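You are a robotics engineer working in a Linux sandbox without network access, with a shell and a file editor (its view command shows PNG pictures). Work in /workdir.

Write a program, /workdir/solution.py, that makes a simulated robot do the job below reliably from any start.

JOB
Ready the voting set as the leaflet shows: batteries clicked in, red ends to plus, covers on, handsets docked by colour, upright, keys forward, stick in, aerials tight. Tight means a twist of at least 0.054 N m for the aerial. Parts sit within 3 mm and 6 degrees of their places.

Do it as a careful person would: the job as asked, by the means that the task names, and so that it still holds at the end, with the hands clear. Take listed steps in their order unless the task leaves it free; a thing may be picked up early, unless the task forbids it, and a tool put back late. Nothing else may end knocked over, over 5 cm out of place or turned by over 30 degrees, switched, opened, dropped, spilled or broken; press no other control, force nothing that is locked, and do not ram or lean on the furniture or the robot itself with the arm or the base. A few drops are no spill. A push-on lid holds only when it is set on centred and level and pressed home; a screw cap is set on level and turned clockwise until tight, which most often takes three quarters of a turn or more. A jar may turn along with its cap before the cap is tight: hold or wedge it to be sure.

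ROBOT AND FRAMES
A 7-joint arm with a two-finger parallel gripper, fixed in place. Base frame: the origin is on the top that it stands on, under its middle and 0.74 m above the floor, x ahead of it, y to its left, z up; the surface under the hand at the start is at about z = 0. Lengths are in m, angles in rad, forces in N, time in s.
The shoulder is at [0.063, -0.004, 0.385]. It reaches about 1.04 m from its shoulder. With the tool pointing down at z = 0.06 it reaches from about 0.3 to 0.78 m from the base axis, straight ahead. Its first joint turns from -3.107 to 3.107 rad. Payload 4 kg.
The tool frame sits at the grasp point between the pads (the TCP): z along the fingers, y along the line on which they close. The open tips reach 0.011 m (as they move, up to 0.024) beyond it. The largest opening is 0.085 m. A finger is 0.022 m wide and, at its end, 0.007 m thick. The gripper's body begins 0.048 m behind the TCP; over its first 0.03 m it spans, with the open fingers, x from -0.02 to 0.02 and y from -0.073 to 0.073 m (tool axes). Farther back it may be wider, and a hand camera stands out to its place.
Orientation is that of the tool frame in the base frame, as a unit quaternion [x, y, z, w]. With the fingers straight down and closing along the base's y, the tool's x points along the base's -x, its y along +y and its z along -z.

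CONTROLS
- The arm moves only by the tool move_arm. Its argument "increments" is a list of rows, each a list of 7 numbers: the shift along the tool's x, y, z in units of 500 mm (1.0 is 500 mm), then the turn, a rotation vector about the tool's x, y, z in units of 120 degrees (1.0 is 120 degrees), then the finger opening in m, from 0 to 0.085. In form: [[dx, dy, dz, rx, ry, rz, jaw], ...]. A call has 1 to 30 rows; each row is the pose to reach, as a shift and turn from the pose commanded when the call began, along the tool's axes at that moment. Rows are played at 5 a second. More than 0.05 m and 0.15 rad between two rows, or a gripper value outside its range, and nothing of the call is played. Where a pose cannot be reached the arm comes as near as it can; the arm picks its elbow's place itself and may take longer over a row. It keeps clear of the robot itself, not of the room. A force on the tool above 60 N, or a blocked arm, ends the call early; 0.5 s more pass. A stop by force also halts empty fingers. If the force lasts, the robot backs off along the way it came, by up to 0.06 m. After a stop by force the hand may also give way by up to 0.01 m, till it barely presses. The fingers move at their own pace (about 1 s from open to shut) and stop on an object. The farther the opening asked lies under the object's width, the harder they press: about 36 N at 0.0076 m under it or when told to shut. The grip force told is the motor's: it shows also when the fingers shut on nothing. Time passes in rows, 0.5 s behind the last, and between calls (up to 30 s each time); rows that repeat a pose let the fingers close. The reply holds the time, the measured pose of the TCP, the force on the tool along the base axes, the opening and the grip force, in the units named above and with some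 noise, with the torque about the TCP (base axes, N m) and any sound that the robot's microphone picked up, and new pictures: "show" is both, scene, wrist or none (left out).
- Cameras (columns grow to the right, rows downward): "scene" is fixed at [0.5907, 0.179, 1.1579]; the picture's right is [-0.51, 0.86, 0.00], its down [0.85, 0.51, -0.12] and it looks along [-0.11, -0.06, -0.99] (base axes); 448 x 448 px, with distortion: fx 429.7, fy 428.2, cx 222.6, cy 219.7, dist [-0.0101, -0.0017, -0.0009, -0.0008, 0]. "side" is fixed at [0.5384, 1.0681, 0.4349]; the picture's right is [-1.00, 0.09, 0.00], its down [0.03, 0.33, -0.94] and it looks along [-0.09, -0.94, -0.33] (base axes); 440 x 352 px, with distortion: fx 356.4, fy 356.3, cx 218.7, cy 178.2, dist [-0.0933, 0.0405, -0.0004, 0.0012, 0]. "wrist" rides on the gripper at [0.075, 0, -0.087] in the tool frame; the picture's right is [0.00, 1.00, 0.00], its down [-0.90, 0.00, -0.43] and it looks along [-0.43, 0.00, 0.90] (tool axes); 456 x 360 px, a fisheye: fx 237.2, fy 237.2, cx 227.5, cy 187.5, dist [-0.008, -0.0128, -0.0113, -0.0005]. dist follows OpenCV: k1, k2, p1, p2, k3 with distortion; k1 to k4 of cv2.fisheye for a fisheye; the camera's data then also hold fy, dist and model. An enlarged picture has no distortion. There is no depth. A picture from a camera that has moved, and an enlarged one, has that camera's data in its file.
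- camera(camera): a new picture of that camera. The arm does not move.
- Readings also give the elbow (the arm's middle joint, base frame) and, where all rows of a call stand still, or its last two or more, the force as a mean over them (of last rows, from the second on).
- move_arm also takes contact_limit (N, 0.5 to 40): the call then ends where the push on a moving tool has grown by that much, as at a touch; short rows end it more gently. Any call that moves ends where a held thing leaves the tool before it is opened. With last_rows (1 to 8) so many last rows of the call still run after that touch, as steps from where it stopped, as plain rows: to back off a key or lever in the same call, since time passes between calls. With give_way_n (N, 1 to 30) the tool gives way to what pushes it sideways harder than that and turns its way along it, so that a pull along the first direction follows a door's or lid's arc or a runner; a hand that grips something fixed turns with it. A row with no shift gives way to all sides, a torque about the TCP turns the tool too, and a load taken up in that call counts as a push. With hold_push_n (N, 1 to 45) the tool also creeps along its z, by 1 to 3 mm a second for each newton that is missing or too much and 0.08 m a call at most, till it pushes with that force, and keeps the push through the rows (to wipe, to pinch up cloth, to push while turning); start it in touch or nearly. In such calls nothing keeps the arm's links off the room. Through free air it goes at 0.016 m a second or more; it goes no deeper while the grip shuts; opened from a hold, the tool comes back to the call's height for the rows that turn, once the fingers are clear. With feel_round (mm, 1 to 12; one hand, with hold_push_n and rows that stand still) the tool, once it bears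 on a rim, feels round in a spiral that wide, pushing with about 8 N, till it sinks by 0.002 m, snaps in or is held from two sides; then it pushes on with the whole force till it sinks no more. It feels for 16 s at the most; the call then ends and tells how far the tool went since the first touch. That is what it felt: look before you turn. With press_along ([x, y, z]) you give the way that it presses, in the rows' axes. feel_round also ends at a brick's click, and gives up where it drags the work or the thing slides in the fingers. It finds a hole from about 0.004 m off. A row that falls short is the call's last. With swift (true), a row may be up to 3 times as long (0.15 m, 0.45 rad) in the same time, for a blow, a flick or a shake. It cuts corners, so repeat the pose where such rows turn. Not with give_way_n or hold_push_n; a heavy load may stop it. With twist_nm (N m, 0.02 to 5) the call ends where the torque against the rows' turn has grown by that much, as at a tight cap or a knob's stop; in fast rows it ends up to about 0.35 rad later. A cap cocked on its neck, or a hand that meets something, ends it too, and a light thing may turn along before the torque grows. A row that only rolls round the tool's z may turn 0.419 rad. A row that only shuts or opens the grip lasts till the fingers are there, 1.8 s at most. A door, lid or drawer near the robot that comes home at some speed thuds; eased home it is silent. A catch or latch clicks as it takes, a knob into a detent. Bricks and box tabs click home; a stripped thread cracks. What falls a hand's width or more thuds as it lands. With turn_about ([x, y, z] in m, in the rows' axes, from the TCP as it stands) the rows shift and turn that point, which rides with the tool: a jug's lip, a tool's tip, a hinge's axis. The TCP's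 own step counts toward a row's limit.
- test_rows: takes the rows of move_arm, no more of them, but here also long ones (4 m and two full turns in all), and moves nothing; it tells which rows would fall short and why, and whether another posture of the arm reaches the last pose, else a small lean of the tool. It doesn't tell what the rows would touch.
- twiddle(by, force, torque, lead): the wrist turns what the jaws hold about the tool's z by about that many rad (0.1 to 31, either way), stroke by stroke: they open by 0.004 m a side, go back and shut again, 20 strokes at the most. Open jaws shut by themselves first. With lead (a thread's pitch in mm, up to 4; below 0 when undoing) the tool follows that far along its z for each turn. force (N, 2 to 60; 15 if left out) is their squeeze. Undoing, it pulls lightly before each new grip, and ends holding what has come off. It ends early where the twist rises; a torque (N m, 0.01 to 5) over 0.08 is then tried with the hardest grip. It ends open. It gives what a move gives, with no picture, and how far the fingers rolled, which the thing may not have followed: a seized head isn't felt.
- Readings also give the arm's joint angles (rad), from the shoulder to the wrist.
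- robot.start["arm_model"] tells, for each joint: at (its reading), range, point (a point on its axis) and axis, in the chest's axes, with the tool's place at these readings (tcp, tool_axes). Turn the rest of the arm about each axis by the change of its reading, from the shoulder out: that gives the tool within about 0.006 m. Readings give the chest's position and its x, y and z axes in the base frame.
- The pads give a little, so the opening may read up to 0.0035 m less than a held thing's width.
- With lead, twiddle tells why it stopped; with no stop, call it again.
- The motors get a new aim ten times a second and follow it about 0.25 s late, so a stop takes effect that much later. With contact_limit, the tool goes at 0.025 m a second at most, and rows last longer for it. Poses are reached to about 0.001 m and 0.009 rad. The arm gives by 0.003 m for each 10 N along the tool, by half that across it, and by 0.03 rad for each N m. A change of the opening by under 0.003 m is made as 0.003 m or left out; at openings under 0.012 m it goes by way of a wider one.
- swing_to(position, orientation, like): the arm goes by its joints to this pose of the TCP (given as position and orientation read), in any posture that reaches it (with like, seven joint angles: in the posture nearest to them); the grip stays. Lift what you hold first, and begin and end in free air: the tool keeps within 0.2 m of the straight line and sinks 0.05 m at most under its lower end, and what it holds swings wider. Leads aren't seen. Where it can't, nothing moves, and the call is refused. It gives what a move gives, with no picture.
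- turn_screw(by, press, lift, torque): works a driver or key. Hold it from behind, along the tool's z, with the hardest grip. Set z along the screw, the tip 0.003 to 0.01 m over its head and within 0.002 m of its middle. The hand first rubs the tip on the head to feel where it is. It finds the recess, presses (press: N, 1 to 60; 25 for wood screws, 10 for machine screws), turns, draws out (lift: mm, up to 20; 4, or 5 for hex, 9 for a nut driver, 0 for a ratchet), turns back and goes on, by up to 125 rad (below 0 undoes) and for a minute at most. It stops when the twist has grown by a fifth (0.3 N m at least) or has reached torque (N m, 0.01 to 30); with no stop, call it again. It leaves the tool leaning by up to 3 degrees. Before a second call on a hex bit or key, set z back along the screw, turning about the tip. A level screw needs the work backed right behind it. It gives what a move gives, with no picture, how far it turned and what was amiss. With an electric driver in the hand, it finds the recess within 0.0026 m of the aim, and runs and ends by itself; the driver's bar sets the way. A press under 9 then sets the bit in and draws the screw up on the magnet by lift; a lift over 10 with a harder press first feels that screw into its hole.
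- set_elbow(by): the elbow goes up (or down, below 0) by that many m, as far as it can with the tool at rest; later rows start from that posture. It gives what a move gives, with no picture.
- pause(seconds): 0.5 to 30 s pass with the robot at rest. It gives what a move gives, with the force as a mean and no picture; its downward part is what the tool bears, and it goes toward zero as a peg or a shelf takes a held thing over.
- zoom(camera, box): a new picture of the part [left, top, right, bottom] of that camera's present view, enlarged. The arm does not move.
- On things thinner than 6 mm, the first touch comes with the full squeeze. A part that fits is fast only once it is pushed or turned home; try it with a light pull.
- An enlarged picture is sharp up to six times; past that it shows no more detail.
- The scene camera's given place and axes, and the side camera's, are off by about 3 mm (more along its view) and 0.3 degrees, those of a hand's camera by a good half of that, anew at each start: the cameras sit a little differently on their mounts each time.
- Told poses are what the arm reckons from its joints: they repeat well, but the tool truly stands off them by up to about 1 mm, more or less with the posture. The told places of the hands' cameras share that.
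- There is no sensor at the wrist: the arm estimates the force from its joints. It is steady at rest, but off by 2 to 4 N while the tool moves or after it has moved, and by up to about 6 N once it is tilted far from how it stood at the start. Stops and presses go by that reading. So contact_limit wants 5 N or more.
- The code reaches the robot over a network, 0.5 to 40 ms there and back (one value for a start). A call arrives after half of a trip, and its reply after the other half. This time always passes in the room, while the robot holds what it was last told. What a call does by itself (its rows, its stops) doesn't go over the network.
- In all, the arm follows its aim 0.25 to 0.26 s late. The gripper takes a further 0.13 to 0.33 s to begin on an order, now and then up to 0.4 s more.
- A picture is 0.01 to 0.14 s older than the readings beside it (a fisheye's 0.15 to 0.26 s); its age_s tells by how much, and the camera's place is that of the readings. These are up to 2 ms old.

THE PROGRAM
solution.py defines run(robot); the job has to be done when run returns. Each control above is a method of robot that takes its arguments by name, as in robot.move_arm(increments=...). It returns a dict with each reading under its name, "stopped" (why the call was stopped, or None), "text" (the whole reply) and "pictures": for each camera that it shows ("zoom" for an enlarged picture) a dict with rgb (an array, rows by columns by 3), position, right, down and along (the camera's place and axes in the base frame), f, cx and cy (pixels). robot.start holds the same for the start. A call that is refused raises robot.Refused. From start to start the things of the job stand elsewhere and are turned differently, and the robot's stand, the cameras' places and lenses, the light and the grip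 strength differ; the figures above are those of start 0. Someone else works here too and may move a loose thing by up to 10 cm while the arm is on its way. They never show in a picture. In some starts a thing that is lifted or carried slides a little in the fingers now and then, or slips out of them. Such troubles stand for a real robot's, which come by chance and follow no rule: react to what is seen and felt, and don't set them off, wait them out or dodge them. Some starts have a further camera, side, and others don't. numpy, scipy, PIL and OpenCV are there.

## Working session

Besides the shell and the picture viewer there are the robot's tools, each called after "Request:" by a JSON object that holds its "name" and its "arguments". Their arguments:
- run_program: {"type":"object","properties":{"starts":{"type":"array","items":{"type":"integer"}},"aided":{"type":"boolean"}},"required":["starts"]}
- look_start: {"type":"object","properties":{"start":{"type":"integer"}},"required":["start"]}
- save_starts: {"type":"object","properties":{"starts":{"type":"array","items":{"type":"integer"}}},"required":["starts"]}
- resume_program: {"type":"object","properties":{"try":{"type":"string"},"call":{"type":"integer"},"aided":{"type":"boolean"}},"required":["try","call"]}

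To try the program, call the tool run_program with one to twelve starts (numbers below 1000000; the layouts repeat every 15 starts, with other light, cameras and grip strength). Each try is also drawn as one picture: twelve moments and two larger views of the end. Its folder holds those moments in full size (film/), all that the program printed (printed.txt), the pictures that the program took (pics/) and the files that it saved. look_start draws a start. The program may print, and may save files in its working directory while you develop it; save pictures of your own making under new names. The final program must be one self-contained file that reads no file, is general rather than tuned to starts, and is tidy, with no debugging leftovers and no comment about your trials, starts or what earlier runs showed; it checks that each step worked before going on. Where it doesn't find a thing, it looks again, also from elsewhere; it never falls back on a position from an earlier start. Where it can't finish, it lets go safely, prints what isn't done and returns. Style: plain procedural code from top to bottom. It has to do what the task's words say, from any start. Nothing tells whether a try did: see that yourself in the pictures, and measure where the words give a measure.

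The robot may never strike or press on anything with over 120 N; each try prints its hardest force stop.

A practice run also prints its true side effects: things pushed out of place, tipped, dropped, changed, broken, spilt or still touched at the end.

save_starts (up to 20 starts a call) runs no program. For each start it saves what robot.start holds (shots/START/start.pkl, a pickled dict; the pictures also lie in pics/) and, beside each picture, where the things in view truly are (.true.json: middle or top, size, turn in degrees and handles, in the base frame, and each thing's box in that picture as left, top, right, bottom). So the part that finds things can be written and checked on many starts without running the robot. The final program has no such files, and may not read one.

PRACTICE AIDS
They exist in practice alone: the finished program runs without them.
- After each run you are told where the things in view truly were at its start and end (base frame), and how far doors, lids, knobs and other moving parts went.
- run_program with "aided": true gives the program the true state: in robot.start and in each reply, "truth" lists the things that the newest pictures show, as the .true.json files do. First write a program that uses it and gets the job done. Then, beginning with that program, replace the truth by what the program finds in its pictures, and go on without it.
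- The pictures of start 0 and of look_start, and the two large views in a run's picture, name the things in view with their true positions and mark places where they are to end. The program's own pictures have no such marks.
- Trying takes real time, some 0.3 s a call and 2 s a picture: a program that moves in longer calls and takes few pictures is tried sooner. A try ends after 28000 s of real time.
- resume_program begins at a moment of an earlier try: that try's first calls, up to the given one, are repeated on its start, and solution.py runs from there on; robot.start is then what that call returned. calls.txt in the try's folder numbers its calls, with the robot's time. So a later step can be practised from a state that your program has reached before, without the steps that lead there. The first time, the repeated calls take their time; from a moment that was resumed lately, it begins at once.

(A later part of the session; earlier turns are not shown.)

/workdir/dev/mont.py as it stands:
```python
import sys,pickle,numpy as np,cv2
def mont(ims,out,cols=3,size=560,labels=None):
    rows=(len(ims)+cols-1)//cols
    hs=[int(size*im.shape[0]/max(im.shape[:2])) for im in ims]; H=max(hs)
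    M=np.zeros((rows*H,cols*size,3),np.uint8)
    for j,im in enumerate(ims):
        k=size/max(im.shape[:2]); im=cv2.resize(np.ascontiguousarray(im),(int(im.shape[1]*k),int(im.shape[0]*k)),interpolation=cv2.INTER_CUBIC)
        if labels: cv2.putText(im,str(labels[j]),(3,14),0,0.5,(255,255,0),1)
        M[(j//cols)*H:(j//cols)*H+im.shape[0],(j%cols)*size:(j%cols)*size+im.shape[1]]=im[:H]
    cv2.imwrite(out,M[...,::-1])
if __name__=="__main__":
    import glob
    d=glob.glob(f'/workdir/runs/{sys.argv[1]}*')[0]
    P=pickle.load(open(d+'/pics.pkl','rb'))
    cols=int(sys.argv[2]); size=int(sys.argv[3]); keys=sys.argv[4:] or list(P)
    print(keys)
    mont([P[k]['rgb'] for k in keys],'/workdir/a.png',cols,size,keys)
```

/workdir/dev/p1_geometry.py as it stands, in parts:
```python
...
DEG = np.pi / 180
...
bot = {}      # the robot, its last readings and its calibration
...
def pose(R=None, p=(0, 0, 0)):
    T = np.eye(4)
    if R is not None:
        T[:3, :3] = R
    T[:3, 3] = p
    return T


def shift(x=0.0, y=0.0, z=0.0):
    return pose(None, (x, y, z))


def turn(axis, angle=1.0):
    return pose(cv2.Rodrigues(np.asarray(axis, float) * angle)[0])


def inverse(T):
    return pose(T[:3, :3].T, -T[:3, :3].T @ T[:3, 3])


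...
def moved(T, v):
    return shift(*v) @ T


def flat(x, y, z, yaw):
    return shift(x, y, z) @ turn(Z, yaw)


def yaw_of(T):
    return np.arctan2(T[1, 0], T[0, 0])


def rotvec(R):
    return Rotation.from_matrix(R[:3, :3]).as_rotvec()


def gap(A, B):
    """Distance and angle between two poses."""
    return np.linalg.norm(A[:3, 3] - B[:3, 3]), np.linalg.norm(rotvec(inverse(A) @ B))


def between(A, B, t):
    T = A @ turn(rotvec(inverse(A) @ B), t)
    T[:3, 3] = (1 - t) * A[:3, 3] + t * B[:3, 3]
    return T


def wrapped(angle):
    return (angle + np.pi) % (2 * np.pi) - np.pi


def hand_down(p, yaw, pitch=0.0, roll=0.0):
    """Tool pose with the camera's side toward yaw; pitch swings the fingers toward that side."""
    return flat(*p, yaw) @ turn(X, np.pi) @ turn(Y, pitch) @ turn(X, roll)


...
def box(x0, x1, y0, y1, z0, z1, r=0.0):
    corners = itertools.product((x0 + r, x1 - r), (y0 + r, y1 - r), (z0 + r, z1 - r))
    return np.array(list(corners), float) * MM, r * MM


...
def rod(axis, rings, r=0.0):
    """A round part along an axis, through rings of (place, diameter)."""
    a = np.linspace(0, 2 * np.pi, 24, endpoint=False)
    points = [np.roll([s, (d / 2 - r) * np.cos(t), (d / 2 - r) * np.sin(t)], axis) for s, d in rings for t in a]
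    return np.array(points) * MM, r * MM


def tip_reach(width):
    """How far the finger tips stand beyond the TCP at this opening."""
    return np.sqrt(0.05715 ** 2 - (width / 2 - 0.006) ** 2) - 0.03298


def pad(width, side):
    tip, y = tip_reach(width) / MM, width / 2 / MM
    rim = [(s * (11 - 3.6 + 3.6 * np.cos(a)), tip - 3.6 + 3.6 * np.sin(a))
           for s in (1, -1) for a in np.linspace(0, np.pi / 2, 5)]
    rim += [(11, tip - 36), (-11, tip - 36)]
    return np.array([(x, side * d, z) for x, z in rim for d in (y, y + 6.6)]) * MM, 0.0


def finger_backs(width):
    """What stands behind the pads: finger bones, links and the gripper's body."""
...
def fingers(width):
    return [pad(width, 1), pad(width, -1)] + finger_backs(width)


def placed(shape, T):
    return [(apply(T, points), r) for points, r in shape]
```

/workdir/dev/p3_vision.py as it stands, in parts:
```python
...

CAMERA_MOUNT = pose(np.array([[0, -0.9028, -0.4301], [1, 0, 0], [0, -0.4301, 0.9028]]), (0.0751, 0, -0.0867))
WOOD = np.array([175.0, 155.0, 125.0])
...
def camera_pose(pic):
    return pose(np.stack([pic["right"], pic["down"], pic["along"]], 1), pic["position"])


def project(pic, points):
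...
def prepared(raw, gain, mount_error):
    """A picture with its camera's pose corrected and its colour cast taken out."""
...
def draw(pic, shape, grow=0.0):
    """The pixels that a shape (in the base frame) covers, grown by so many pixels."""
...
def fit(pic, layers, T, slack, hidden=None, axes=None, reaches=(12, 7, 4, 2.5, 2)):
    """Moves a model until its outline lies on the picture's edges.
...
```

View /workdir/a.png

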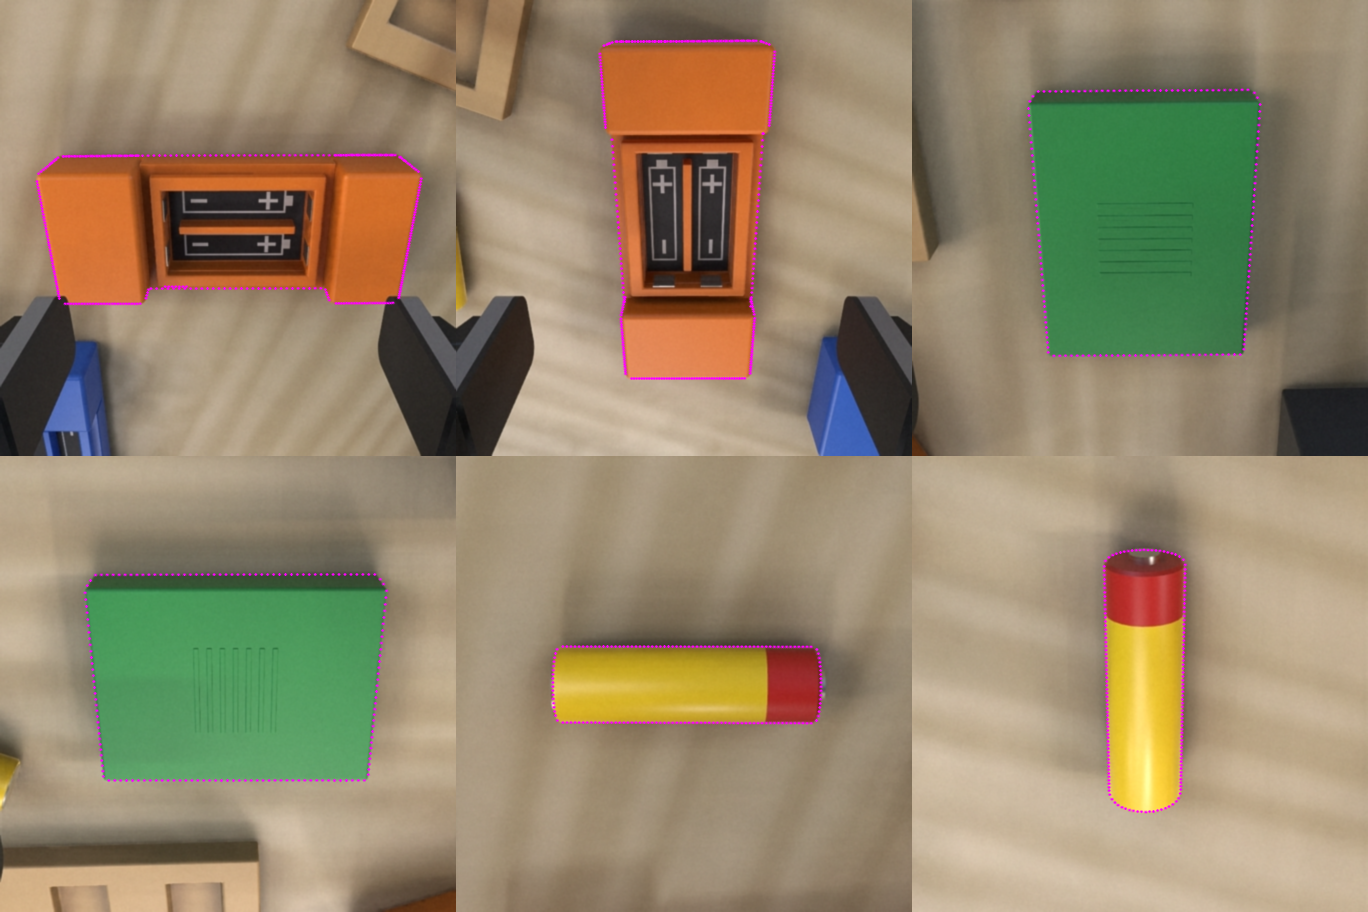

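```bash
cd /workdir/dev; cat >> p1_geometry.py <<'EOF'


BATTERY = [rod(0, [(-24.2, 14.2), (23.2, 14.2)], 0.5)]           # x toward the red end
COVER = [box(-33, 33, -25, 25, -5.5, 5.2, 0.6)]
HANDSET = [box(-62, -30.4, -25, 25, -11.5, 11.5, 1.8),           # x toward the top, z toward the back
           box(36.4, 62, -25, 25, -11.5, 11.5, 1.8),
           box(-62, 62, -25, 25, -11.5, 1.2, 1.8),
           box(-27, 33, -21.5, 21.5, 0, 4)]
EOF
cat > ex_m.py <<'EOF'
import pickle
LOG=[]; PICS={}
def log(*a):
    LOG.append(" ".join(str(x) for x in a)); open("log.txt", "w").write("\n".join(LOG) + "\n")
def show(T): return np.round(np.r_[T[:3,3]*1000,rotvec(T)/DEG],2).tolist()
def say(tag):
    r=bot["reply"]
    log(tag, "t", r["clock"], np.round(np.array(r["position"])*1000,1).tolist(), "F", r["force"], "M", r["torque"], "w", r["width"], r["grip_force"], r["stopped"] or "", [l for l in r["text"].split("\n") if l.split(":")[0] not in ("clock","position","orientation","force","torque","width","grip_force","joint angles","elbow","chest position","chest axes","mean force","joints allow a turn about the tool's z of")] or "")
def dump(): pickle.dump(PICS, open("pics.pkl", "wb"))
def note(reply):
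    bot["reply"] = reply
    bot["tool"] = pose(Rotation.from_quat(reply["orientation"]).as_matrix(), reply["position"])
    bot["joints"] = np.array(reply["joint angles"]); bot["width"] = reply["width"]; bot["force"] = np.array(reply["force"])
    return reply
def row(step, jaw):
    return [float(v) for v in np.r_[step[:3, 3] / 0.5, rotvec(step) / (120 * DEG), jaw]]
def go(T, jaw=None, stride=0.035, hold=0, **kw):
    bot["jaw"] = bot["jaw"] if jaw is None else jaw
    while True:
        step = inverse(bot["tool"]) @ T; d, a = gap(np.eye(4), step)
        n = int(max(1, np.ceil(d / stride), np.ceil(a / 0.12)))
        rows = [row(between(np.eye(4), step, k / n), bot["jaw"]) for k in range(1, n + 1)]
        rows += rows[-1:] * hold
        r = note(bot["robot"].move_arm(increments=rows[:30], **kw))
        if r["stopped"] or len(rows) <= 30: return r
def settle(T):
    go(T, hold=1)
    for k in range(3):
        d, a = gap(bot["tool"], T)
        if d < 0.0003 and a < 0.004: break
        go(T, hold=1)
    log("   settle", k, np.round(np.array(gap(bot["tool"], T)) * 1000, 2))
def grip(jaw, n=1, **kw):
    bot["jaw"] = jaw
    return note(bot["robot"].move_arm(increments=[row(np.eye(4), jaw)] * n, **kw))
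def swing(T):
    a = np.arctan2(T[1, 3], T[0, 3] - 0.06)
    like = [a, 0.5, 0, 1.6, 0, 1.0, wrapped(yaw_of(T) - a)]
    return note(bot["robot"].swing_to(position=T[:3, 3].tolist(), orientation=Rotation.from_matrix(T[:3, :3]).as_quat().tolist(), like=[float(x) for x in like]))
def zoom(camera, points, margin=6, tag=None):
    view = dict(bot["robot"].start["pictures"][camera])
    view["pose"] = bot["tool"] @ CAMERA_MOUNT if camera == "wrist" else camera_pose(view)
    uv = project(view, points); H, W = view["rgb"].shape[:2]
    lo, hi = uv.min(0) - margin, uv.max(0) + margin; half = max(25, max(hi - lo) / 2); c = (lo + hi) / 2
    b = np.clip(np.r_[c - half, c + half], 0, [W, H, W, H])
    raw = bot["robot"].zoom(camera=camera, box=[int(v) for v in b])["pictures"]["zoom"]
    pic = prepared(raw, bot["gain"], bot["E"] if camera == "wrist" else np.eye(4))
    pic["tool"] = camera_pose(raw) @ inverse(CAMERA_MOUNT); pic["w"] = bot["width"]
    PICS[tag or str(len(PICS))] = {k: v for k, v in pic.items() if k not in ("image", "hsv", "maps")}
    return pic
def points_of(shape, T): return np.vstack([p for p, r in placed(shape, T)])
def begin(robot):
    bot["robot"] = robot; note(robot.start); bot["jaw"] = min(0.085, robot.start["width"]); bot["E"] = np.eye(4)
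    im = robot.start["pictures"]["wrist"]["rgb"].reshape(-1, 3).astype(float)
    bot["gain"] = WOOD / np.median(im[(im[:, 0] > im[:, 2] * 1.1) & (im.max(1) > 60)], 0)
def calibrate():
    w = bot["width"]; pads = [pad(w, 1), pad(w, -1)]
    pic = zoom("wrist", points_of(pads, bot["tool"]), 12, "cal"); pic["pose"] = CAMERA_MOUNT; c = CAMERA_MOUNT[:3, 3]
    T, sh = fit(pic, [(placed(pads, shift(*-c)), "dark")], shift(*c), [0.003] * 3 + [0.005] * 3, draw(pic, finger_backs(w), 4), reaches=(20, 12, 7, 4, 2.5, 2))
    bot["E"] = inverse(CAMERA_MOUNT) @ inverse(T @ shift(*-c)) @ CAMERA_MOUNT
    log("cal", bot["E"].tolist(), sh)
def truth(name): return [x for x in bot["robot"].start["truth"] if x["name"] == name]
def tpose(t, z=None): return flat(*t["centre"][:2], t["centre"][2] if z is None else z, t["yaw"] * DEG)
def measure(layers, T, slack, tag, axes=None, held=False):
    pic = zoom("wrist", np.vstack([points_of(s, T) for s, k in layers]), 12, tag)
    hid = draw(pic, placed(fingers(bot["width"]), pic["tool"]), 4)
    T2, sh = fit(pic, layers, T, slack, hid, axes, reaches=(20, 12, 7, 4, 2.5, 2))
    log("  fit", tag, show(inverse(T) @ T2), round(sh, 2))
    return inverse(pic["tool"]) @ T2 if held else T2
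ON_TABLE = [0.004, 0.004, 0.001, 0, 0, 0.05]
def up(z=0.12):
    T = bot["tool"].copy(); T[2, 3] = z; go(T)
def facing(T):
    a = np.arctan2(T[1, 3], T[0, 3] - 0.06)
    return yaw_of(T) if np.cos(yaw_of(T) - a) > 0 else yaw_of(T) + np.pi
def down(dist, limit, stride=0.002, **kw):
    return go(moved(bot["tool"], (0, 0, -dist)), stride=stride, contact_limit=limit, **kw)
EOF
cat > ex3.py <<'EOF'
def run(robot):
    begin(robot)
    try: trial()
    finally: dump()
def trial():
    swing(hand_down([0.35, 0.38, 0.12], 0.8)); grip(0.085, 3); calibrate()
    H = tpose(truth("orange voting handset")[0], 0.0115)
    bs = sorted(truth("battery"), key=lambda t: np.hypot(t["centre"][0] - 0.45, t["centre"][1] - 0.3))
    for n, side in enumerate((1, -1)):
        Hl = hand_down([*H[:2, 3], 0.075], facing(H)); up(); grip(0.085); go(moved(Hl, (0, 0, 0.04))); go(Hl, hold=2)
        H = measure([(HANDSET, "orange")], H, ON_TABLE, f"H{n}")
        B = tpose(bs[n]); yaw = facing(B)
        go(hand_down([*B[:2, 3], 0.07], yaw), hold=2, jaw=0.06)
        B = measure([(BATTERY, "battery")], B, ON_TABLE, f"B{n}")
        G = hand_down([*B[:2, 3], B[2, 3] - 0.0025 + tip_reach(0.014)], facing(B))
        go(moved(G, (0, 0, 0.015)), jaw=0.03); settle(G); say("at battery")
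        grip(0.008); grip(0.008, 2); say("gripped"); held = inverse(bot["tool"]) @ B
        up(0.07); grip(0.008, 2); say("lifted")
        held = measure([(BATTERY, "battery")], bot["tool"] @ held, [0.002, 0.0002, 0.002, 0, 0.1, 0.01], f"held{n}", bot["tool"] @ held, True)
        log("held", show(held))
        goal = H @ shift(0.003, side * 0.009, 0.012) @ inverse(held)
        go(moved(goal, (0, 0, 0.03))); settle(goal); say("above")
        zoom("wrist", points_of(HANDSET, H), 5, f"above{n}")
        for k in range(12):
            r = down(0.001, 5, 0.001); say(" step")
            if r["stopped"] or r["force"][2] > 8: break
        zoom("wrist", points_of(HANDSET[3:], H), 5, f"down{n}")
        grip(0.02); say("open"); T = bot["tool"].copy(); up(0.075); grip(0.085); grip(0.085, 2)
        zoom("wrist", points_of(HANDSET[3:], H), 5, f"released{n}")
        zoom("side", points_of(HANDSET, H), 5, f"side{n}")
        grip(0.0); go(moved(T, (0, 0, 0.01))); r = down(0.02, 5); say("touch")
        for k in range(16):
            r = go(moved(bot["tool"], (0, 0, -0.001)), hold=1); say(" press")
            if r["stopped"] or r["force"][2] > 35: break
        up(0.075); grip(0.085); grip(0.085, 2)
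        zoom("wrist", points_of(HANDSET[3:], H), 5, f"pressed{n}")
EOF
cat p1_geometry.py p3_vision.py ex_m.py ex3.py > ../solution.py
```

```text
(no output)
```

Request:
{"name": "run_program", "arguments": {"starts": [8], "aided": true}}

```text
start 8: the program ran to its end; ended at 127 s after 129 calls; force stops 0; side effects: none; picture: runs/006_start8/film.png
truly, at the start (base frame, m): voting dock middle [0.532, -0.01, 0.027], turned -136.0 degrees; blue voting handset middle [0.324, 0.155, 0.012], turned -116.0 degrees; green voting handset middle [0.2, 0.052, 0.012], turned -125.0 degrees; orange voting handset middle [0.452, 0.229, 0.012], turned -25.0 degrees; battery middle [0.586, 0.42, 0.007], turned 54.0 degrees; battery middle [0.644, 0.258, 0.007], turned 21.0 degrees; blue battery cover middle [0.826, 0.295, 0.006], turned 168.0 degrees; battery middle [0.492, 0.409, 0.007], turned 36.0 degrees; battery middle [0.54, 0.369, 0.007], turned 82.0 degrees; green battery cover middle [0.599, 0.189, 0.006], turned -137.0 degrees; battery middle [0.481, 0.32, 0.007], turned -30.0 degrees; battery middle [0.717, 0.296, 0.007], turned 56.0 degrees; orange battery cover middle [0.711, 0.134, 0.006], turned -86.0 degrees; aerial middle [0.343, -0.21, 0.05], turned -155.0 degrees; aerial middle [0.253, -0.253, 0.05], turned -155.0 degrees; receiver stick middle [0.298, -0.232, 0.035], turned -155.0 degrees
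truly, at the end (base frame, m): voting dock middle [0.532, -0.01, 0.027], turned -136.0 degrees; blue voting handset middle [0.324, 0.155, 0.012], turned -116.0 degrees; green voting handset middle [0.2, 0.052, 0.012], turned -125.0 degrees; orange voting handset middle [0.454, 0.231, 0.012], turned -25.0 degrees; battery middle [0.586, 0.42, 0.007], turned 54.0 degrees; battery middle [0.644, 0.258, 0.007], turned 21.0 degrees; blue battery cover middle [0.826, 0.295, 0.006], turned 168.0 degrees; battery middle [0.492, 0.409, 0.007], turned 36.0 degrees; battery middle [0.453, 0.222, 0.012], turned -25.0 degrees; green battery cover middle [0.599, 0.189, 0.006], turned -137.0 degrees; battery middle [0.461, 0.238, 0.012], turned -25.0 degrees; battery middle [0.717, 0.296, 0.007], turned 56.0 degrees; orange battery cover middle [0.711, 0.134, 0.006], turned -86.0 degrees; aerial middle [0.343, -0.21, 0.05], turned -155.0 degrees; aerial middle [0.253, -0.253, 0.05], turned -155.0 degrees; receiver stick middle [0.298, -0.232, 0.035], turned -155.0 degrees
```

```bash
cd /workdir/dev; d=$(ls -d ../runs/* | tail -1); cut -c1-200 $d/log.txt; python3 mont.py $(basename $d) 4 380 held0 down0 released0 pressed0 held1 down1 released1 pressed1
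```

```text
cal [[0.9999998668645258, 0.000503102551799601, 0.00011475088633420068, -0.00027204706840568024], [-0.0005030963003315155, 1.0000337219618203, -5.4502808339089994e-05, 0.00036531476096420684], [-0.000
  fit H0 [-0.34, -0.79, -0.48, -0.0, -0.0, 0.22] 0.99
  fit B0 [0.63, 0.74, -0.16, -0.0, -0.0, -0.06] 0.81
   settle 2 [ 1.05 10.8 ]
at battery t 19.9 [481.0, 320.8, 28.3] F [-0.3, -0.8, -0.1] M [0.13, -0.14, -0.16] w 0.0304 0.0  
gripped t 22.3 [481.1, 320.8, 28.3] F [-0.4, -0.8, 0.0] M [0.14, -0.16, -0.17] w 0.0141 35.9  
lifted t 24.1 [481.0, 320.5, 69.9] F [-0.4, -0.3, -0.7] M [-0.19, -0.17, -0.19] w 0.0141 36.1  
  fit held0 [-1.08, -0.24, -0.88, -0.0, -0.74, -0.04] 0.86
held [-0.2, 0.04, 22.38, -179.63, -0.05, 0.6]
   settle 2 [0.63 7.18]
above t 29.1 [458.0, 235.9, 45.6] F [-0.3, -0.8, -1.8] M [0.13, -0.13, -0.09] w 0.0141 35.5  
 step t 30.0 [458.3, 235.7, 44.6] F [-0.4, -0.5, -1.6] M [0.11, -0.18, -0.14] w 0.0141 36.0  
 step t 30.9 [458.1, 235.8, 43.6] F [-0.3, -0.4, -1.5] M [0.05, -0.19, -0.12] w 0.0141 35.7  
 step t 31.9 [457.9, 235.7, 42.3] F [-0.1, 0.1, -1.1] M [-0.05, -0.19, -0.18] w 0.0141 36.0  
 step t 32.8 [457.9, 235.7, 42.4] F [-0.2, 0.1, -1.1] M [-0.04, -0.21, -0.18] w 0.0141 36.0  
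 step t 33.7 [458.0, 235.8, 41.4] F [-0.6, 0.4, -1.0] M [-0.1, -0.28, -0.19] w 0.0141 36.1  
 step t 34.6 [458.1, 235.9, 40.3] F [-0.5, 0.6, -1.0] M [-0.1, -0.28, -0.23] w 0.0141 36.4  
 step t 35.4 [458.3, 236.0, 40.1] F [-0.6, 0.5, 1.2] M [-0.11, -0.33, -0.21] w 0.0141 36.3  
 step t 36.1 [458.3, 236.0, 40.1] F [-0.7, 1.0, 3.4] M [-0.07, -0.34, -0.19] w 0.0141 36.5  
 step t 37.0 [458.3, 236.0, 40.1] F [-1.3, 0.6, 5.7] M [-0.04, -0.34, -0.2] w 0.0141 35.9  
 step t 38.0 [458.3, 236.0, 40.0] F [-1.9, 0.3, 7.9] M [-0.04, -0.34, -0.2] w 0.0141 36.2  
 step t 38.9 [458.3, 235.9, 40.0] F [-2.4, -0.2, 10.0] M [-0.04, -0.33, -0.2] w 0.0141 35.9  
open t 40.5 [458.0, 235.9, 40.0] F [-0.8, 0.7, -0.8] M [-0.15, -0.31, -0.22] w 0.02 0.1  
touch t 48.1 [457.0, 236.0, 47.6] F [-0.2, 0.3, -0.9] M [-0.12, -0.2, -0.04] w 0.0 35.0 stopped in row 4: the force on the tool changed by as much as was asked; the commanded pose now lies on the row'
 press t 49.0 [457.3, 236.2, 47.1] F [-0.1, 0.0, 0.0] M [-0.12, -0.2, -0.03] w 0.0 35.5  
 press t 50.0 [457.3, 236.3, 46.8] F [-0.6, -0.3, 1.7] M [-0.15, -0.21, -0.04] w 0.0 34.0  
 press t 50.9 [457.3, 236.3, 46.7] F [-1.2, -0.6, 3.8] M [-0.15, -0.19, -0.05] w 0.0 33.9  
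 press t 51.8 [457.4, 236.5, 46.6] F [-1.6, -0.9, 5.8] M [-0.14, -0.18, -0.04] w 0.0 33.1  
 press t 52.8 [457.6, 237.0, 45.1] F [-0.8, -0.2, 3.8] M [-0.08, -0.13, -0.11] w 0.0 33.5  
 press t 53.7 [457.6, 236.8, 42.8] F [-0.3, -0.1, 3.0] M [-0.09, -0.11, -0.11] w 0.0 34.0  ['heard: snap']
 press t 54.6 [457.7, 236.8, 42.8] F [-1.2, -1.0, 4.4] M [-0.11, -0.1, -0.11] w 0.0 34.2  
 press t 55.5 [457.7, 236.8, 42.7] F [-1.1, -0.2, 6.0] M [-0.1, -0.1, -0.14] w 0.0 33.8  
 press t 56.5 [457.8, 236.9, 42.3] F [-1.3, -0.4, 7.4] M [-0.06, -0.1, -0.13] w 0.0 34.1  
 press t 57.4 [457.8, 237.0, 42.3] F [-2.1, -0.9, 10.5] M [-0.09, -0.09, -0.14] w 0.0 34.5  
 press t 58.3 [457.9, 237.1, 42.3] F [-2.7, -1.1, 12.6] M [-0.12, -0.08, -0.15] w 0.0 34.2  
 press t 59.2 [457.9, 237.1, 42.3] F [-3.3, -1.5, 14.7] M [-0.12, -0.07, -0.13] w 0.0 33.9  
 press t 60.2 [457.7, 237.2, 42.3] F [-3.8, -1.9, 16.8] M [-0.12, -0.04, -0.15] w 0.0 34.1  
 press t 61.1 [457.8, 237.3, 42.3] F [-3.6, -1.8, 16.7] M [-0.13, -0.05, -0.14] w 0.0 33.8  
 press t 62.0 [457.9, 237.4, 42.3] F [-4.3, -2.2, 18.9] M [-0.14, -0.04, -0.13] w 0.0 34.0  
 press t 63.0 [457.9, 237.5, 42.3] F [-4.9, -2.6, 21.1] M [-0.15, -0.03, -0.15] w 0.0 34.0  
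  fit H1 [0.22, 1.03, 0.24, 0.0, -0.0, 0.15] 0.99
  fit B1 [0.43, -0.16, -0.11, -0.0, -0.0, -0.08] 0.84
   settle 2 [0.66 7.08]
at battery t 79.8 [539.7, 369.8, 28.5] F [0.5, -0.6, 0.0] M [-0.16, -0.14, -0.25] w 0.0299 0.0  
gripped t 82.6 [539.7, 369.8, 28.4] F [0.3, -0.6, 0.1] M [-0.15, -0.15, -0.25] w 0.0141 37.4  
lifted t 84.4 [539.1, 369.6, 69.2] F [-1.3, -0.4, -1.8] M [0.01, -0.27, -0.15] w 0.0141 36.8  
  fit held1 [-0.99, 0.65, -1.11, -0.01, -0.56, 0.47] 0.82
held [-1.48, 0.2, 22.45, -179.75, 0.46, 0.32]
   settle 2 [0.94 8.6 ]
above t 91.9 [452.4, 219.7, 46.6] F [-0.2, -0.5, 0.0] M [0.06, -0.2, -0.05] w 0.0141 37.2  
 step t 92.9 [452.3, 219.4, 45.3] F [-0.1, -0.6, 0.6] M [0.11, -0.2, -0.03] w 0.0141 37.2  
 step t 93.8 [452.6, 219.8, 43.8] F [0.1, -0.4, 0.3] M [0.03, -0.2, 0.02] w 0.0141 37.2  
 step t 94.7 [452.4, 219.8, 42.3] F [-0.7, -0.8, 0.6] M [0.15, -0.32, -0.01] w 0.0141 36.5  
 step t 95.5 [452.3, 219.8, 41.6] F [-0.9, -0.6, 1.1] M [0.14, -0.25, 0.03] w 0.0141 36.9  
 step t 96.2 [452.4, 219.7, 40.4] F [-0.8, -0.7, 1.0] M [0.1, -0.26, 0.0] w 0.0141 37.1  
 step t 96.9 [452.4, 219.7, 40.5] F [-0.9, -0.7, 1.0] M [0.1, -0.27, 0.0] w 0.0141 36.7  
 step t 97.6 [452.6, 219.7, 40.1] F [-1.0, -0.9, 3.8] M [0.04, -0.15, 0.02] w 0.0141 36.7  
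 step t 98.4 [452.6, 219.7, 40.0] F [-1.3, -1.2, 6.3] M [0.01, -0.13, 0.02] w 0.0141 37.1  
 step t 99.3 [452.6, 219.7, 40.0] F [-1.9, -1.4, 8.5] M [-0.02, -0.11, 0.0] w 0.0141 36.8  
open t 100.9 [452.7, 219.7, 40.5] F [-0.3, -1.0, 1.9] M [0.07, -0.19, -0.05] w 0.0196 0.1  
touch t 108.8 [453.0, 219.8, 46.8] F [-1.1, -0.7, 0.2] M [-0.06, -0.26, 0.03] w 0.0 35.0 stopped in row 5: the force on the tool changed by as much as was asked; the commanded pose now lies on the row
 press t 109.8 [453.3, 220.0, 46.5] F [-0.9, -0.5, 2.0] M [-0.05, -0.24, 0.0] w 0.0 35.6  
 press t 110.7 [453.3, 220.0, 46.5] F [-1.1, -0.6, 3.0] M [-0.04, -0.24, 0.01] w 0.0 34.9  
 press t 111.6 [453.4, 220.2, 46.4] F [-1.5, -0.7, 4.8] M [-0.03, -0.24, -0.02] w 0.0 35.2  
 press t 112.5 [453.4, 220.4, 45.0] F [-0.8, -0.3, 3.0] M [0.02, -0.27, -0.01] w 0.0 35.1  
 press t 113.5 [453.3, 220.3, 44.7] F [-1.0, -0.1, 4.8] M [0.03, -0.26, 0.01] w 0.0 35.8  
 press t 114.4 [453.2, 220.2, 42.7] F [-0.7, -0.2, 3.9] M [0.0, -0.33, -0.03] w 0.0 35.1  ['heard: snap']
 press t 115.3 [453.2, 220.2, 42.7] F [-1.0, -0.1, 5.2] M [-0.02, -0.32, -0.04] w 0.0 35.6  
 press t 116.2 [453.3, 220.2, 42.7] F [-2.0, -1.4, 7.8] M [-0.03, -0.28, -0.01] w 0.0 34.8  
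 press t 117.2 [453.3, 220.2, 42.6] F [-2.1, -0.8, 9.6] M [0.0, -0.3, -0.01] w 0.0 35.3  
 press t 118.1 [453.4, 220.2, 42.6] F [-2.5, -1.0, 11.7] M [-0.01, -0.28, -0.02] w 0.0 35.1  
 press t 119.0 [453.5, 220.3, 42.6] F [-3.0, -1.3, 13.9] M [-0.02, -0.28, -0.02] w 0.0 35.5  
 press t 120.0 [453.7, 220.4, 42.5] F [-3.5, -1.6, 16.0] M [-0.02, -0.27, -0.02] w 0.0 35.0  
 press t 120.9 [454.2, 220.8, 42.4] F [-3.8, -1.7, 18.0] M [-0.01, -0.26, -0.02] w 0.0 35.3  
 press t 121.8 [454.5, 221.2, 42.3] F [-3.8, -1.2, 19.7] M [-0.01, -0.25, -0.03] w 0.0 34.1  
 press t 122.7 [454.6, 221.2, 42.3] F [-4.2, -1.4, 21.8] M [-0.01, -0.24, -0.03] w 0.0 33.7  
 press t 123.7 [454.8, 221.4, 42.2] F [-4.5, -1.7, 23.9] M [0.0, -0.22, -0.03] w 0.0 34.5  
['held0', 'down0', 'released0', 'pressed0', 'held1', 'down1', 'released1', 'pressed1']
```

View /workdir/a.png

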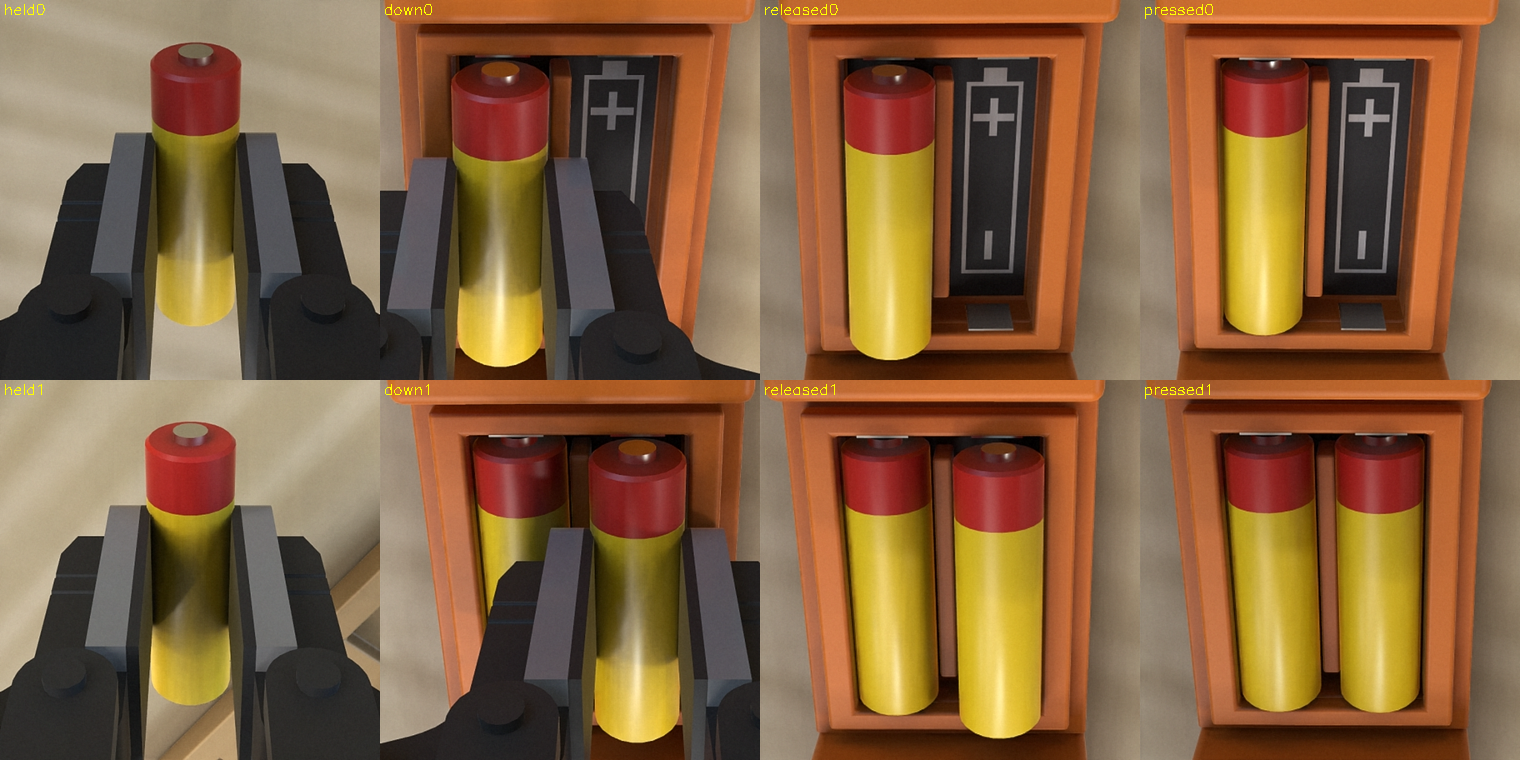

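```bash
cd /workdir/dev; python3 - <<'EOF'
s=open('p3_vision.py').read()
s=s.replace("CAMERA_MOUNT = pose(np.array([[0, -0.9028, -0.4301], [1, 0, 0], [0, -0.4301, 0.9028]]), (0.0751, 0, -0.0867))","CAMERA_MOUNT = shift(0.0751, 0, -0.0867) @ turn(Y, -0.4446) @ turn(Z, 90 * DEG)")
open('p3_vision.py','w').write(s)
s=open('ex_m.py').read()
s=s.replace('''    bot["robot"] = robot; note(robot.start);''','''    if "scene" not in robot.start.get("pictures", {}) or "arm_model" not in robot.start:
        st = dict(robot.pause(seconds=0.5)); st["pictures"] = {}; tr = {}
        for c in ("wrist", "side", "scene"):
            r = robot.camera(camera=c); st["pictures"].update(r["pictures"]); st["truth"] = r.get("truth")
        robot.start = st
    bot["robot"] = robot; note(robot.start);''')
s=s.replace('''    for k in range(3):
        d, a = gap(bot["tool"], T)
        if d < 0.0003 and a < 0.004: break
        go(T, hold=1)
    log("   settle", k, np.round(np.array(gap(bot["tool"], T)) * 1000, 2))''','''    hist = []
    for k in range(n):
        d, a = gap(bot["tool"], T); e = inverse(T) @ bot["tool"]; hist.append(np.round(np.r_[e[:3, 3], rotvec(e)] * 1000, 1).tolist())
        if d < 0.0003 and a < 0.004: break
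        go(T)
    log("   settle", hist if n > 4 else hist[-1])''').replace("def settle(T):","def settle(T, n=4):")
s=s.replace('''r["stopped"] or "",''','''(r["stopped"] or "")[:60],''')
open('ex_m.py','w').write(s)
EOF
python3 -c "
from vt import *
print(CAMERA_MOUNT)"
cat > ex4.py <<'EOF'
def run(robot):
    begin(robot)
    try: trial()
    finally: dump()
def trial():
    up(); swing(hand_down([0.35, 0.38, 0.12], 0.8)); grip(0.085, 3); calibrate()
    H = tpose(truth("orange voting handset")[0], 0.0115)
    Hl = hand_down([*H[:2, 3], 0.075], facing(H)); up(); grip(0.085); go(moved(Hl, (0, 0, 0.04))); go(Hl, hold=2)
    H = measure([(HANDSET, "orange")], H, ON_TABLE, "H")
    B = tpose(truth("orange battery cover")[0], 0.0055); up()
    go(hand_down([*B[:2, 3], 0.12], facing(B))); go(hand_down([*B[:2, 3], 0.07], facing(B)), hold=2)
    B = measure([(COVER, "orange")], B, ON_TABLE, "C")
    G = hand_down([*B[:2, 3], 0.003 + tip_reach(0.05)], facing(B))
    go(moved(G, (0, 0, 0.015)), jaw=0.07); settle(G, 10); say("at cover")
    grip(0.046); grip(0.046, 2); say("gripped"); held = inverse(bot["tool"]) @ B
    up(0.07); grip(0.046, 2); say("lifted")
    held = measure([(COVER, "orange")], bot["tool"] @ held, [0.002, 0.0005, 0.002, 0.01, 0.1, 0.01], "held", bot["tool"] @ held, True)
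    log("held", show(held))
    T = bot["tool"].copy(); up(0.15); go(hand_down([0.5, 0.3, 0.15], 1.57, 1.2), hold=2); zoom("side", points_of(COVER, bot["tool"] @ held), 5, "under")
    goals = [H @ shift(0.003, 0, 0.016) @ turn(Z, a) @ inverse(held) for a in (0, np.pi)]
    goal = min(goals, key=lambda g: abs(wrapped(yaw_of(g) - facing(H))))
    go(moved(goal, (0, 0, 0.08))); go(moved(goal, (0, 0, 0.03))); settle(goal, 10); say("above")
    zoom("wrist", points_of(HANDSET, H), 5, "above")
    for k in range(26):
        r = go(moved(bot["tool"], (0, 0, -0.001))); say(" step")
        if r["stopped"] or r["force"][2] > 25: break
    zoom("wrist", points_of(HANDSET, H), 5, "down")
    grip(0.07); say("open"); T = bot["tool"].copy(); up(0.075); grip(0.085); grip(0.085, 2)
    zoom("wrist", points_of(HANDSET, H), 5, "released")
    zoom("side", points_of(HANDSET, H), 5, "side")
    grip(0.0); go(moved(T, (0, 0, 0.02))); r = down(0.02, 5); say("touch")
    r = grip(0.0, 15, hold_push_n=20); say("push")
    up(0.075); grip(0.085); grip(0.085, 2)
    zoom("wrist", points_of(HANDSET, H), 5, "pressed")
    zoom("side", points_of(HANDSET, H), 5, "side2")
EOF
cat p1_geometry.py p3_vision.py ex_m.py ex4.py > ../solution.py
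```

```text
[[ 5.52795019e-17 -9.02782776e-01 -4.30096802e-01  7.51000000e-02]
 [ 1.00000000e+00  6.12323400e-17  0.00000000e+00  0.00000000e+00]
 [ 2.63358336e-17 -4.30096802e-01  9.02782776e-01 -8.67000000e-02]
 [ 0.00000000e+00  0.00000000e+00  0.00000000e+00  1.00000000e+00]]
```

Request:
{"name": "resume_program", "arguments": {"try": "006_start8", "call": 129, "aided": true}}

```text
start 8: the program ran to its end; ended at 207 s after 85 calls; force stops 0; side effects: none; picture: runs/007_start8/film.png
truly, at the start (base frame, m): voting dock middle [0.532, -0.01, 0.027], turned -136.0 degrees; blue voting handset middle [0.324, 0.155, 0.012], turned -116.0 degrees; green voting handset middle [0.2, 0.052, 0.012], turned -125.0 degrees; orange voting handset middle [0.452, 0.229, 0.012], turned -25.0 degrees; battery middle [0.586, 0.42, 0.007], turned 54.0 degrees; battery middle [0.644, 0.258, 0.007], turned 21.0 degrees; blue battery cover middle [0.826, 0.295, 0.006], turned 168.0 degrees; battery middle [0.492, 0.409, 0.007], turned 36.0 degrees; battery middle [0.54, 0.369, 0.007], turned 82.0 degrees; green battery cover middle [0.599, 0.189, 0.006], turned -137.0 degrees; battery middle [0.481, 0.32, 0.007], turned -30.0 degrees; battery middle [0.717, 0.296, 0.007], turned 56.0 degrees; orange battery cover middle [0.711, 0.134, 0.006], turned -86.0 degrees; aerial middle [0.343, -0.21, 0.05], turned -155.0 degrees; aerial middle [0.253, -0.253, 0.05], turned -155.0 degrees; receiver stick middle [0.298, -0.232, 0.035], turned -155.0 degrees
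truly, at the end (base frame, m): voting dock middle [0.532, -0.01, 0.027], turned -136.0 degrees; blue voting handset middle [0.324, 0.155, 0.012], turned -116.0 degrees; green voting handset middle [0.2, 0.052, 0.012], turned -125.0 degrees; orange voting handset middle [0.455, 0.232, 0.012], turned -25.0 degrees; battery middle [0.586, 0.42, 0.007], turned 54.0 degrees; battery middle [0.644, 0.258, 0.007], turned 21.0 degrees; blue battery cover middle [0.826, 0.295, 0.006], turned 168.0 degrees; battery middle [0.492, 0.409, 0.007], turned 36.0 degrees; battery middle [0.454, 0.223, 0.012], turned -25.0 degrees; green battery cover middle [0.599, 0.189, 0.006], turned -137.0 degrees; battery middle [0.462, 0.239, 0.012], turned -25.0 degrees; battery middle [0.717, 0.296, 0.007], turned 56.0 degrees; orange battery cover middle [0.458, 0.231, 0.018], turned 155.0 degrees; aerial middle [0.343, -0.21, 0.05], turned -155.0 degrees; aerial middle [0.253, -0.253, 0.05], turned -155.0 degrees; receiver stick middle [0.298, -0.232, 0.035], turned -155.0 degrees
```

```bash
cd /workdir/dev; d=$(ls -d ../runs/* | tail -1); echo $d; tail -n +2 $d/log.txt | sed 's/M \[[^]]*\]//' | cut -c1-420; python3 mont.py $(basename $d) 4 380 held under above down released side pressed side2
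```

```text
../runs/007_start8
  fit H [-0.15, -0.38, -0.07, 0.0, -0.0, -0.02] 0.99
  fit C [0.64, -0.87, -0.45, 0.0, 0.0, -0.59] 1.0
   settle [[-0.0, 0.0, 0.7, -0.1, 2.8, 1.5], [0.0, -0.2, -1.1, -8.4, -3.1, 3.0], [0.5, 0.1, -0.3, 5.8, -5.5, 1.5], [-0.5, 0.8, 0.6, -1.5, 1.4, 3.0], [-0.2, -0.3, 0.2, -1.5, 1.4, -6.9], [-0.3, -0.3, 0.2, -1.5, 1.4, 1.5], [1.0, 0.4, 0.0, -1.5, 1.4, 1.5], [-0.3, -0.6, 0.0, 5.8, -5.5, 1.5], [-0.4, 0.3, -0.4, -0.1, 2.8, 1.5], [0.1, -0.4, 0.3, -1.5, 1.4, -6.9]]
at cover t 154.5 [709.8, 133.5, 23.4] F [-0.5, 0.0, 0.1]  w 0.07 0.1  
gripped t 157.3 [710.4, 133.5, 24.7] F [-0.7, -0.4, 2.9]  w 0.0499 20.9  
lifted t 159.2 [710.5, 134.1, 69.4] F [0.1, -0.1, -3.7]  w 0.0499 21.1  
  fit held [0.34, -0.42, -0.09, -0.0, 0.11, -0.23] 0.99
held [-0.33, 0.07, 19.55, 0.02, 179.8, 0.04]
   settle [[0.5, -0.3, 0.1, 0.7, 6.8, 0.6], [0.1, -0.3, -0.4, 2.9, -1.9, 0.6], [0.1, -0.0, 0.1, 1.3, 0.5, 0.6]]
above t 171.8 [456.8, 229.4, 46.9] F [-0.4, -1.0, 0.6]  w 0.0499 21.2  
 step t 172.5 [456.8, 229.3, 45.8] F [-0.7, -1.1, 0.9]  w 0.0499 20.5  
 step t 173.2 [456.8, 229.4, 44.7] F [-0.6, -1.1, 0.8]  w 0.0499 20.7  
 step t 174.0 [456.6, 229.2, 43.5] F [-0.4, -0.7, 1.1]  w 0.0499 20.4  
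 step t 174.7 [456.6, 229.3, 42.4] F [-0.3, -1.0, 1.2]  w 0.0499 21.3  
 step t 175.4 [456.6, 229.4, 42.6] F [-0.4, -1.0, 1.2]  w 0.0499 20.8  
 step t 176.2 [456.5, 229.2, 41.1] F [-0.7, -0.8, 1.1]  w 0.0499 20.9  
 step t 176.9 [456.7, 229.2, 40.8] F [-0.8, -0.3, 1.8]  w 0.0499 20.7  
 step t 177.7 [456.8, 229.3, 40.8] F [-2.2, -1.2, 6.1]  w 0.0499 21.5  
 step t 178.4 [456.9, 229.4, 40.8] F [-1.9, -0.7, 6.0]  w 0.0499 21.0  
 step t 179.2 [457.0, 229.3, 40.7] F [-2.4, -0.2, 9.5]  w 0.0499 21.3  
 step t 179.9 [457.1, 229.3, 40.7] F [-2.2, -0.2, 9.3]  w 0.0499 21.0  
 step t 180.6 [457.1, 229.4, 40.6] F [-1.8, -1.2, 11.1]  w 0.0499 21.0  
 step t 181.3 [457.2, 229.5, 39.8] F [-2.4, -1.8, 12.7]  w 0.0499 21.3  
 step t 182.1 [457.3, 229.5, 39.5] F [-2.4, -1.7, 13.0]  w 0.0499 21.4  
 step t 182.8 [457.3, 229.9, 37.0] F [-1.1, -1.4, 10.5]  w 0.0499 20.9  
 step t 183.5 [457.4, 229.9, 36.6] F [-1.9, -2.1, 13.0]  w 0.0499 21.3  
 step t 184.2 [457.6, 229.9, 36.5] F [-2.0, -2.2, 13.6]  w 0.0499 21.2  
 step t 184.9 [457.8, 229.8, 35.5] F [-1.9, -2.4, 13.5]  w 0.0499 21.3  ['heard: snap']
 step t 185.7 [457.9, 229.9, 35.4] F [-2.3, -2.4, 15.4]  w 0.0499 21.0  
 step t 186.4 [458.0, 229.9, 35.3] F [-3.0, -2.8, 17.6]  w 0.0499 20.8  
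 step t 187.1 [458.1, 230.0, 35.1] F [-3.6, -3.1, 19.5]  w 0.0499 21.2  
 step t 187.8 [458.0, 230.0, 34.7] F [-2.8, -2.1, 20.4]  w 0.0499 21.1  
 step t 188.6 [458.2, 230.0, 34.3] F [-2.9, -2.3, 20.6]  w 0.0499 21.1  
 step t 189.3 [458.3, 229.9, 32.9] F [-2.8, -2.3, 20.9]  w 0.0499 22.0  
 step t 190.0 [458.5, 229.9, 32.1] F [-2.8, -2.6, 20.7]  w 0.0499 21.4  
 step t 190.8 [458.7, 230.2, 31.5] F [-3.4, -2.8, 23.0]  w 0.0499 21.1  
open t 192.5 [458.3, 230.3, 31.6] F [-0.5, -0.7, 0.8]  w 0.07 0.1  
touch t 199.5 [459.3, 230.6, 46.8] F [-0.2, -0.5, 0.8]  w 0.0 33.5 stopped in row 5: the force on the tool changed by as much a ["stopped in row 5: the force on the tool changed by as much as was asked; the commanded pose now lies on the row's line, as far along as the tool got"]
push t 203.1 [459.8, 231.0, 46.3] F [-3.6, -2.9, 21.3]  w 0.0 33.8  
['held', 'under', 'above', 'down', 'released', 'side', 'pressed', 'side2']
```

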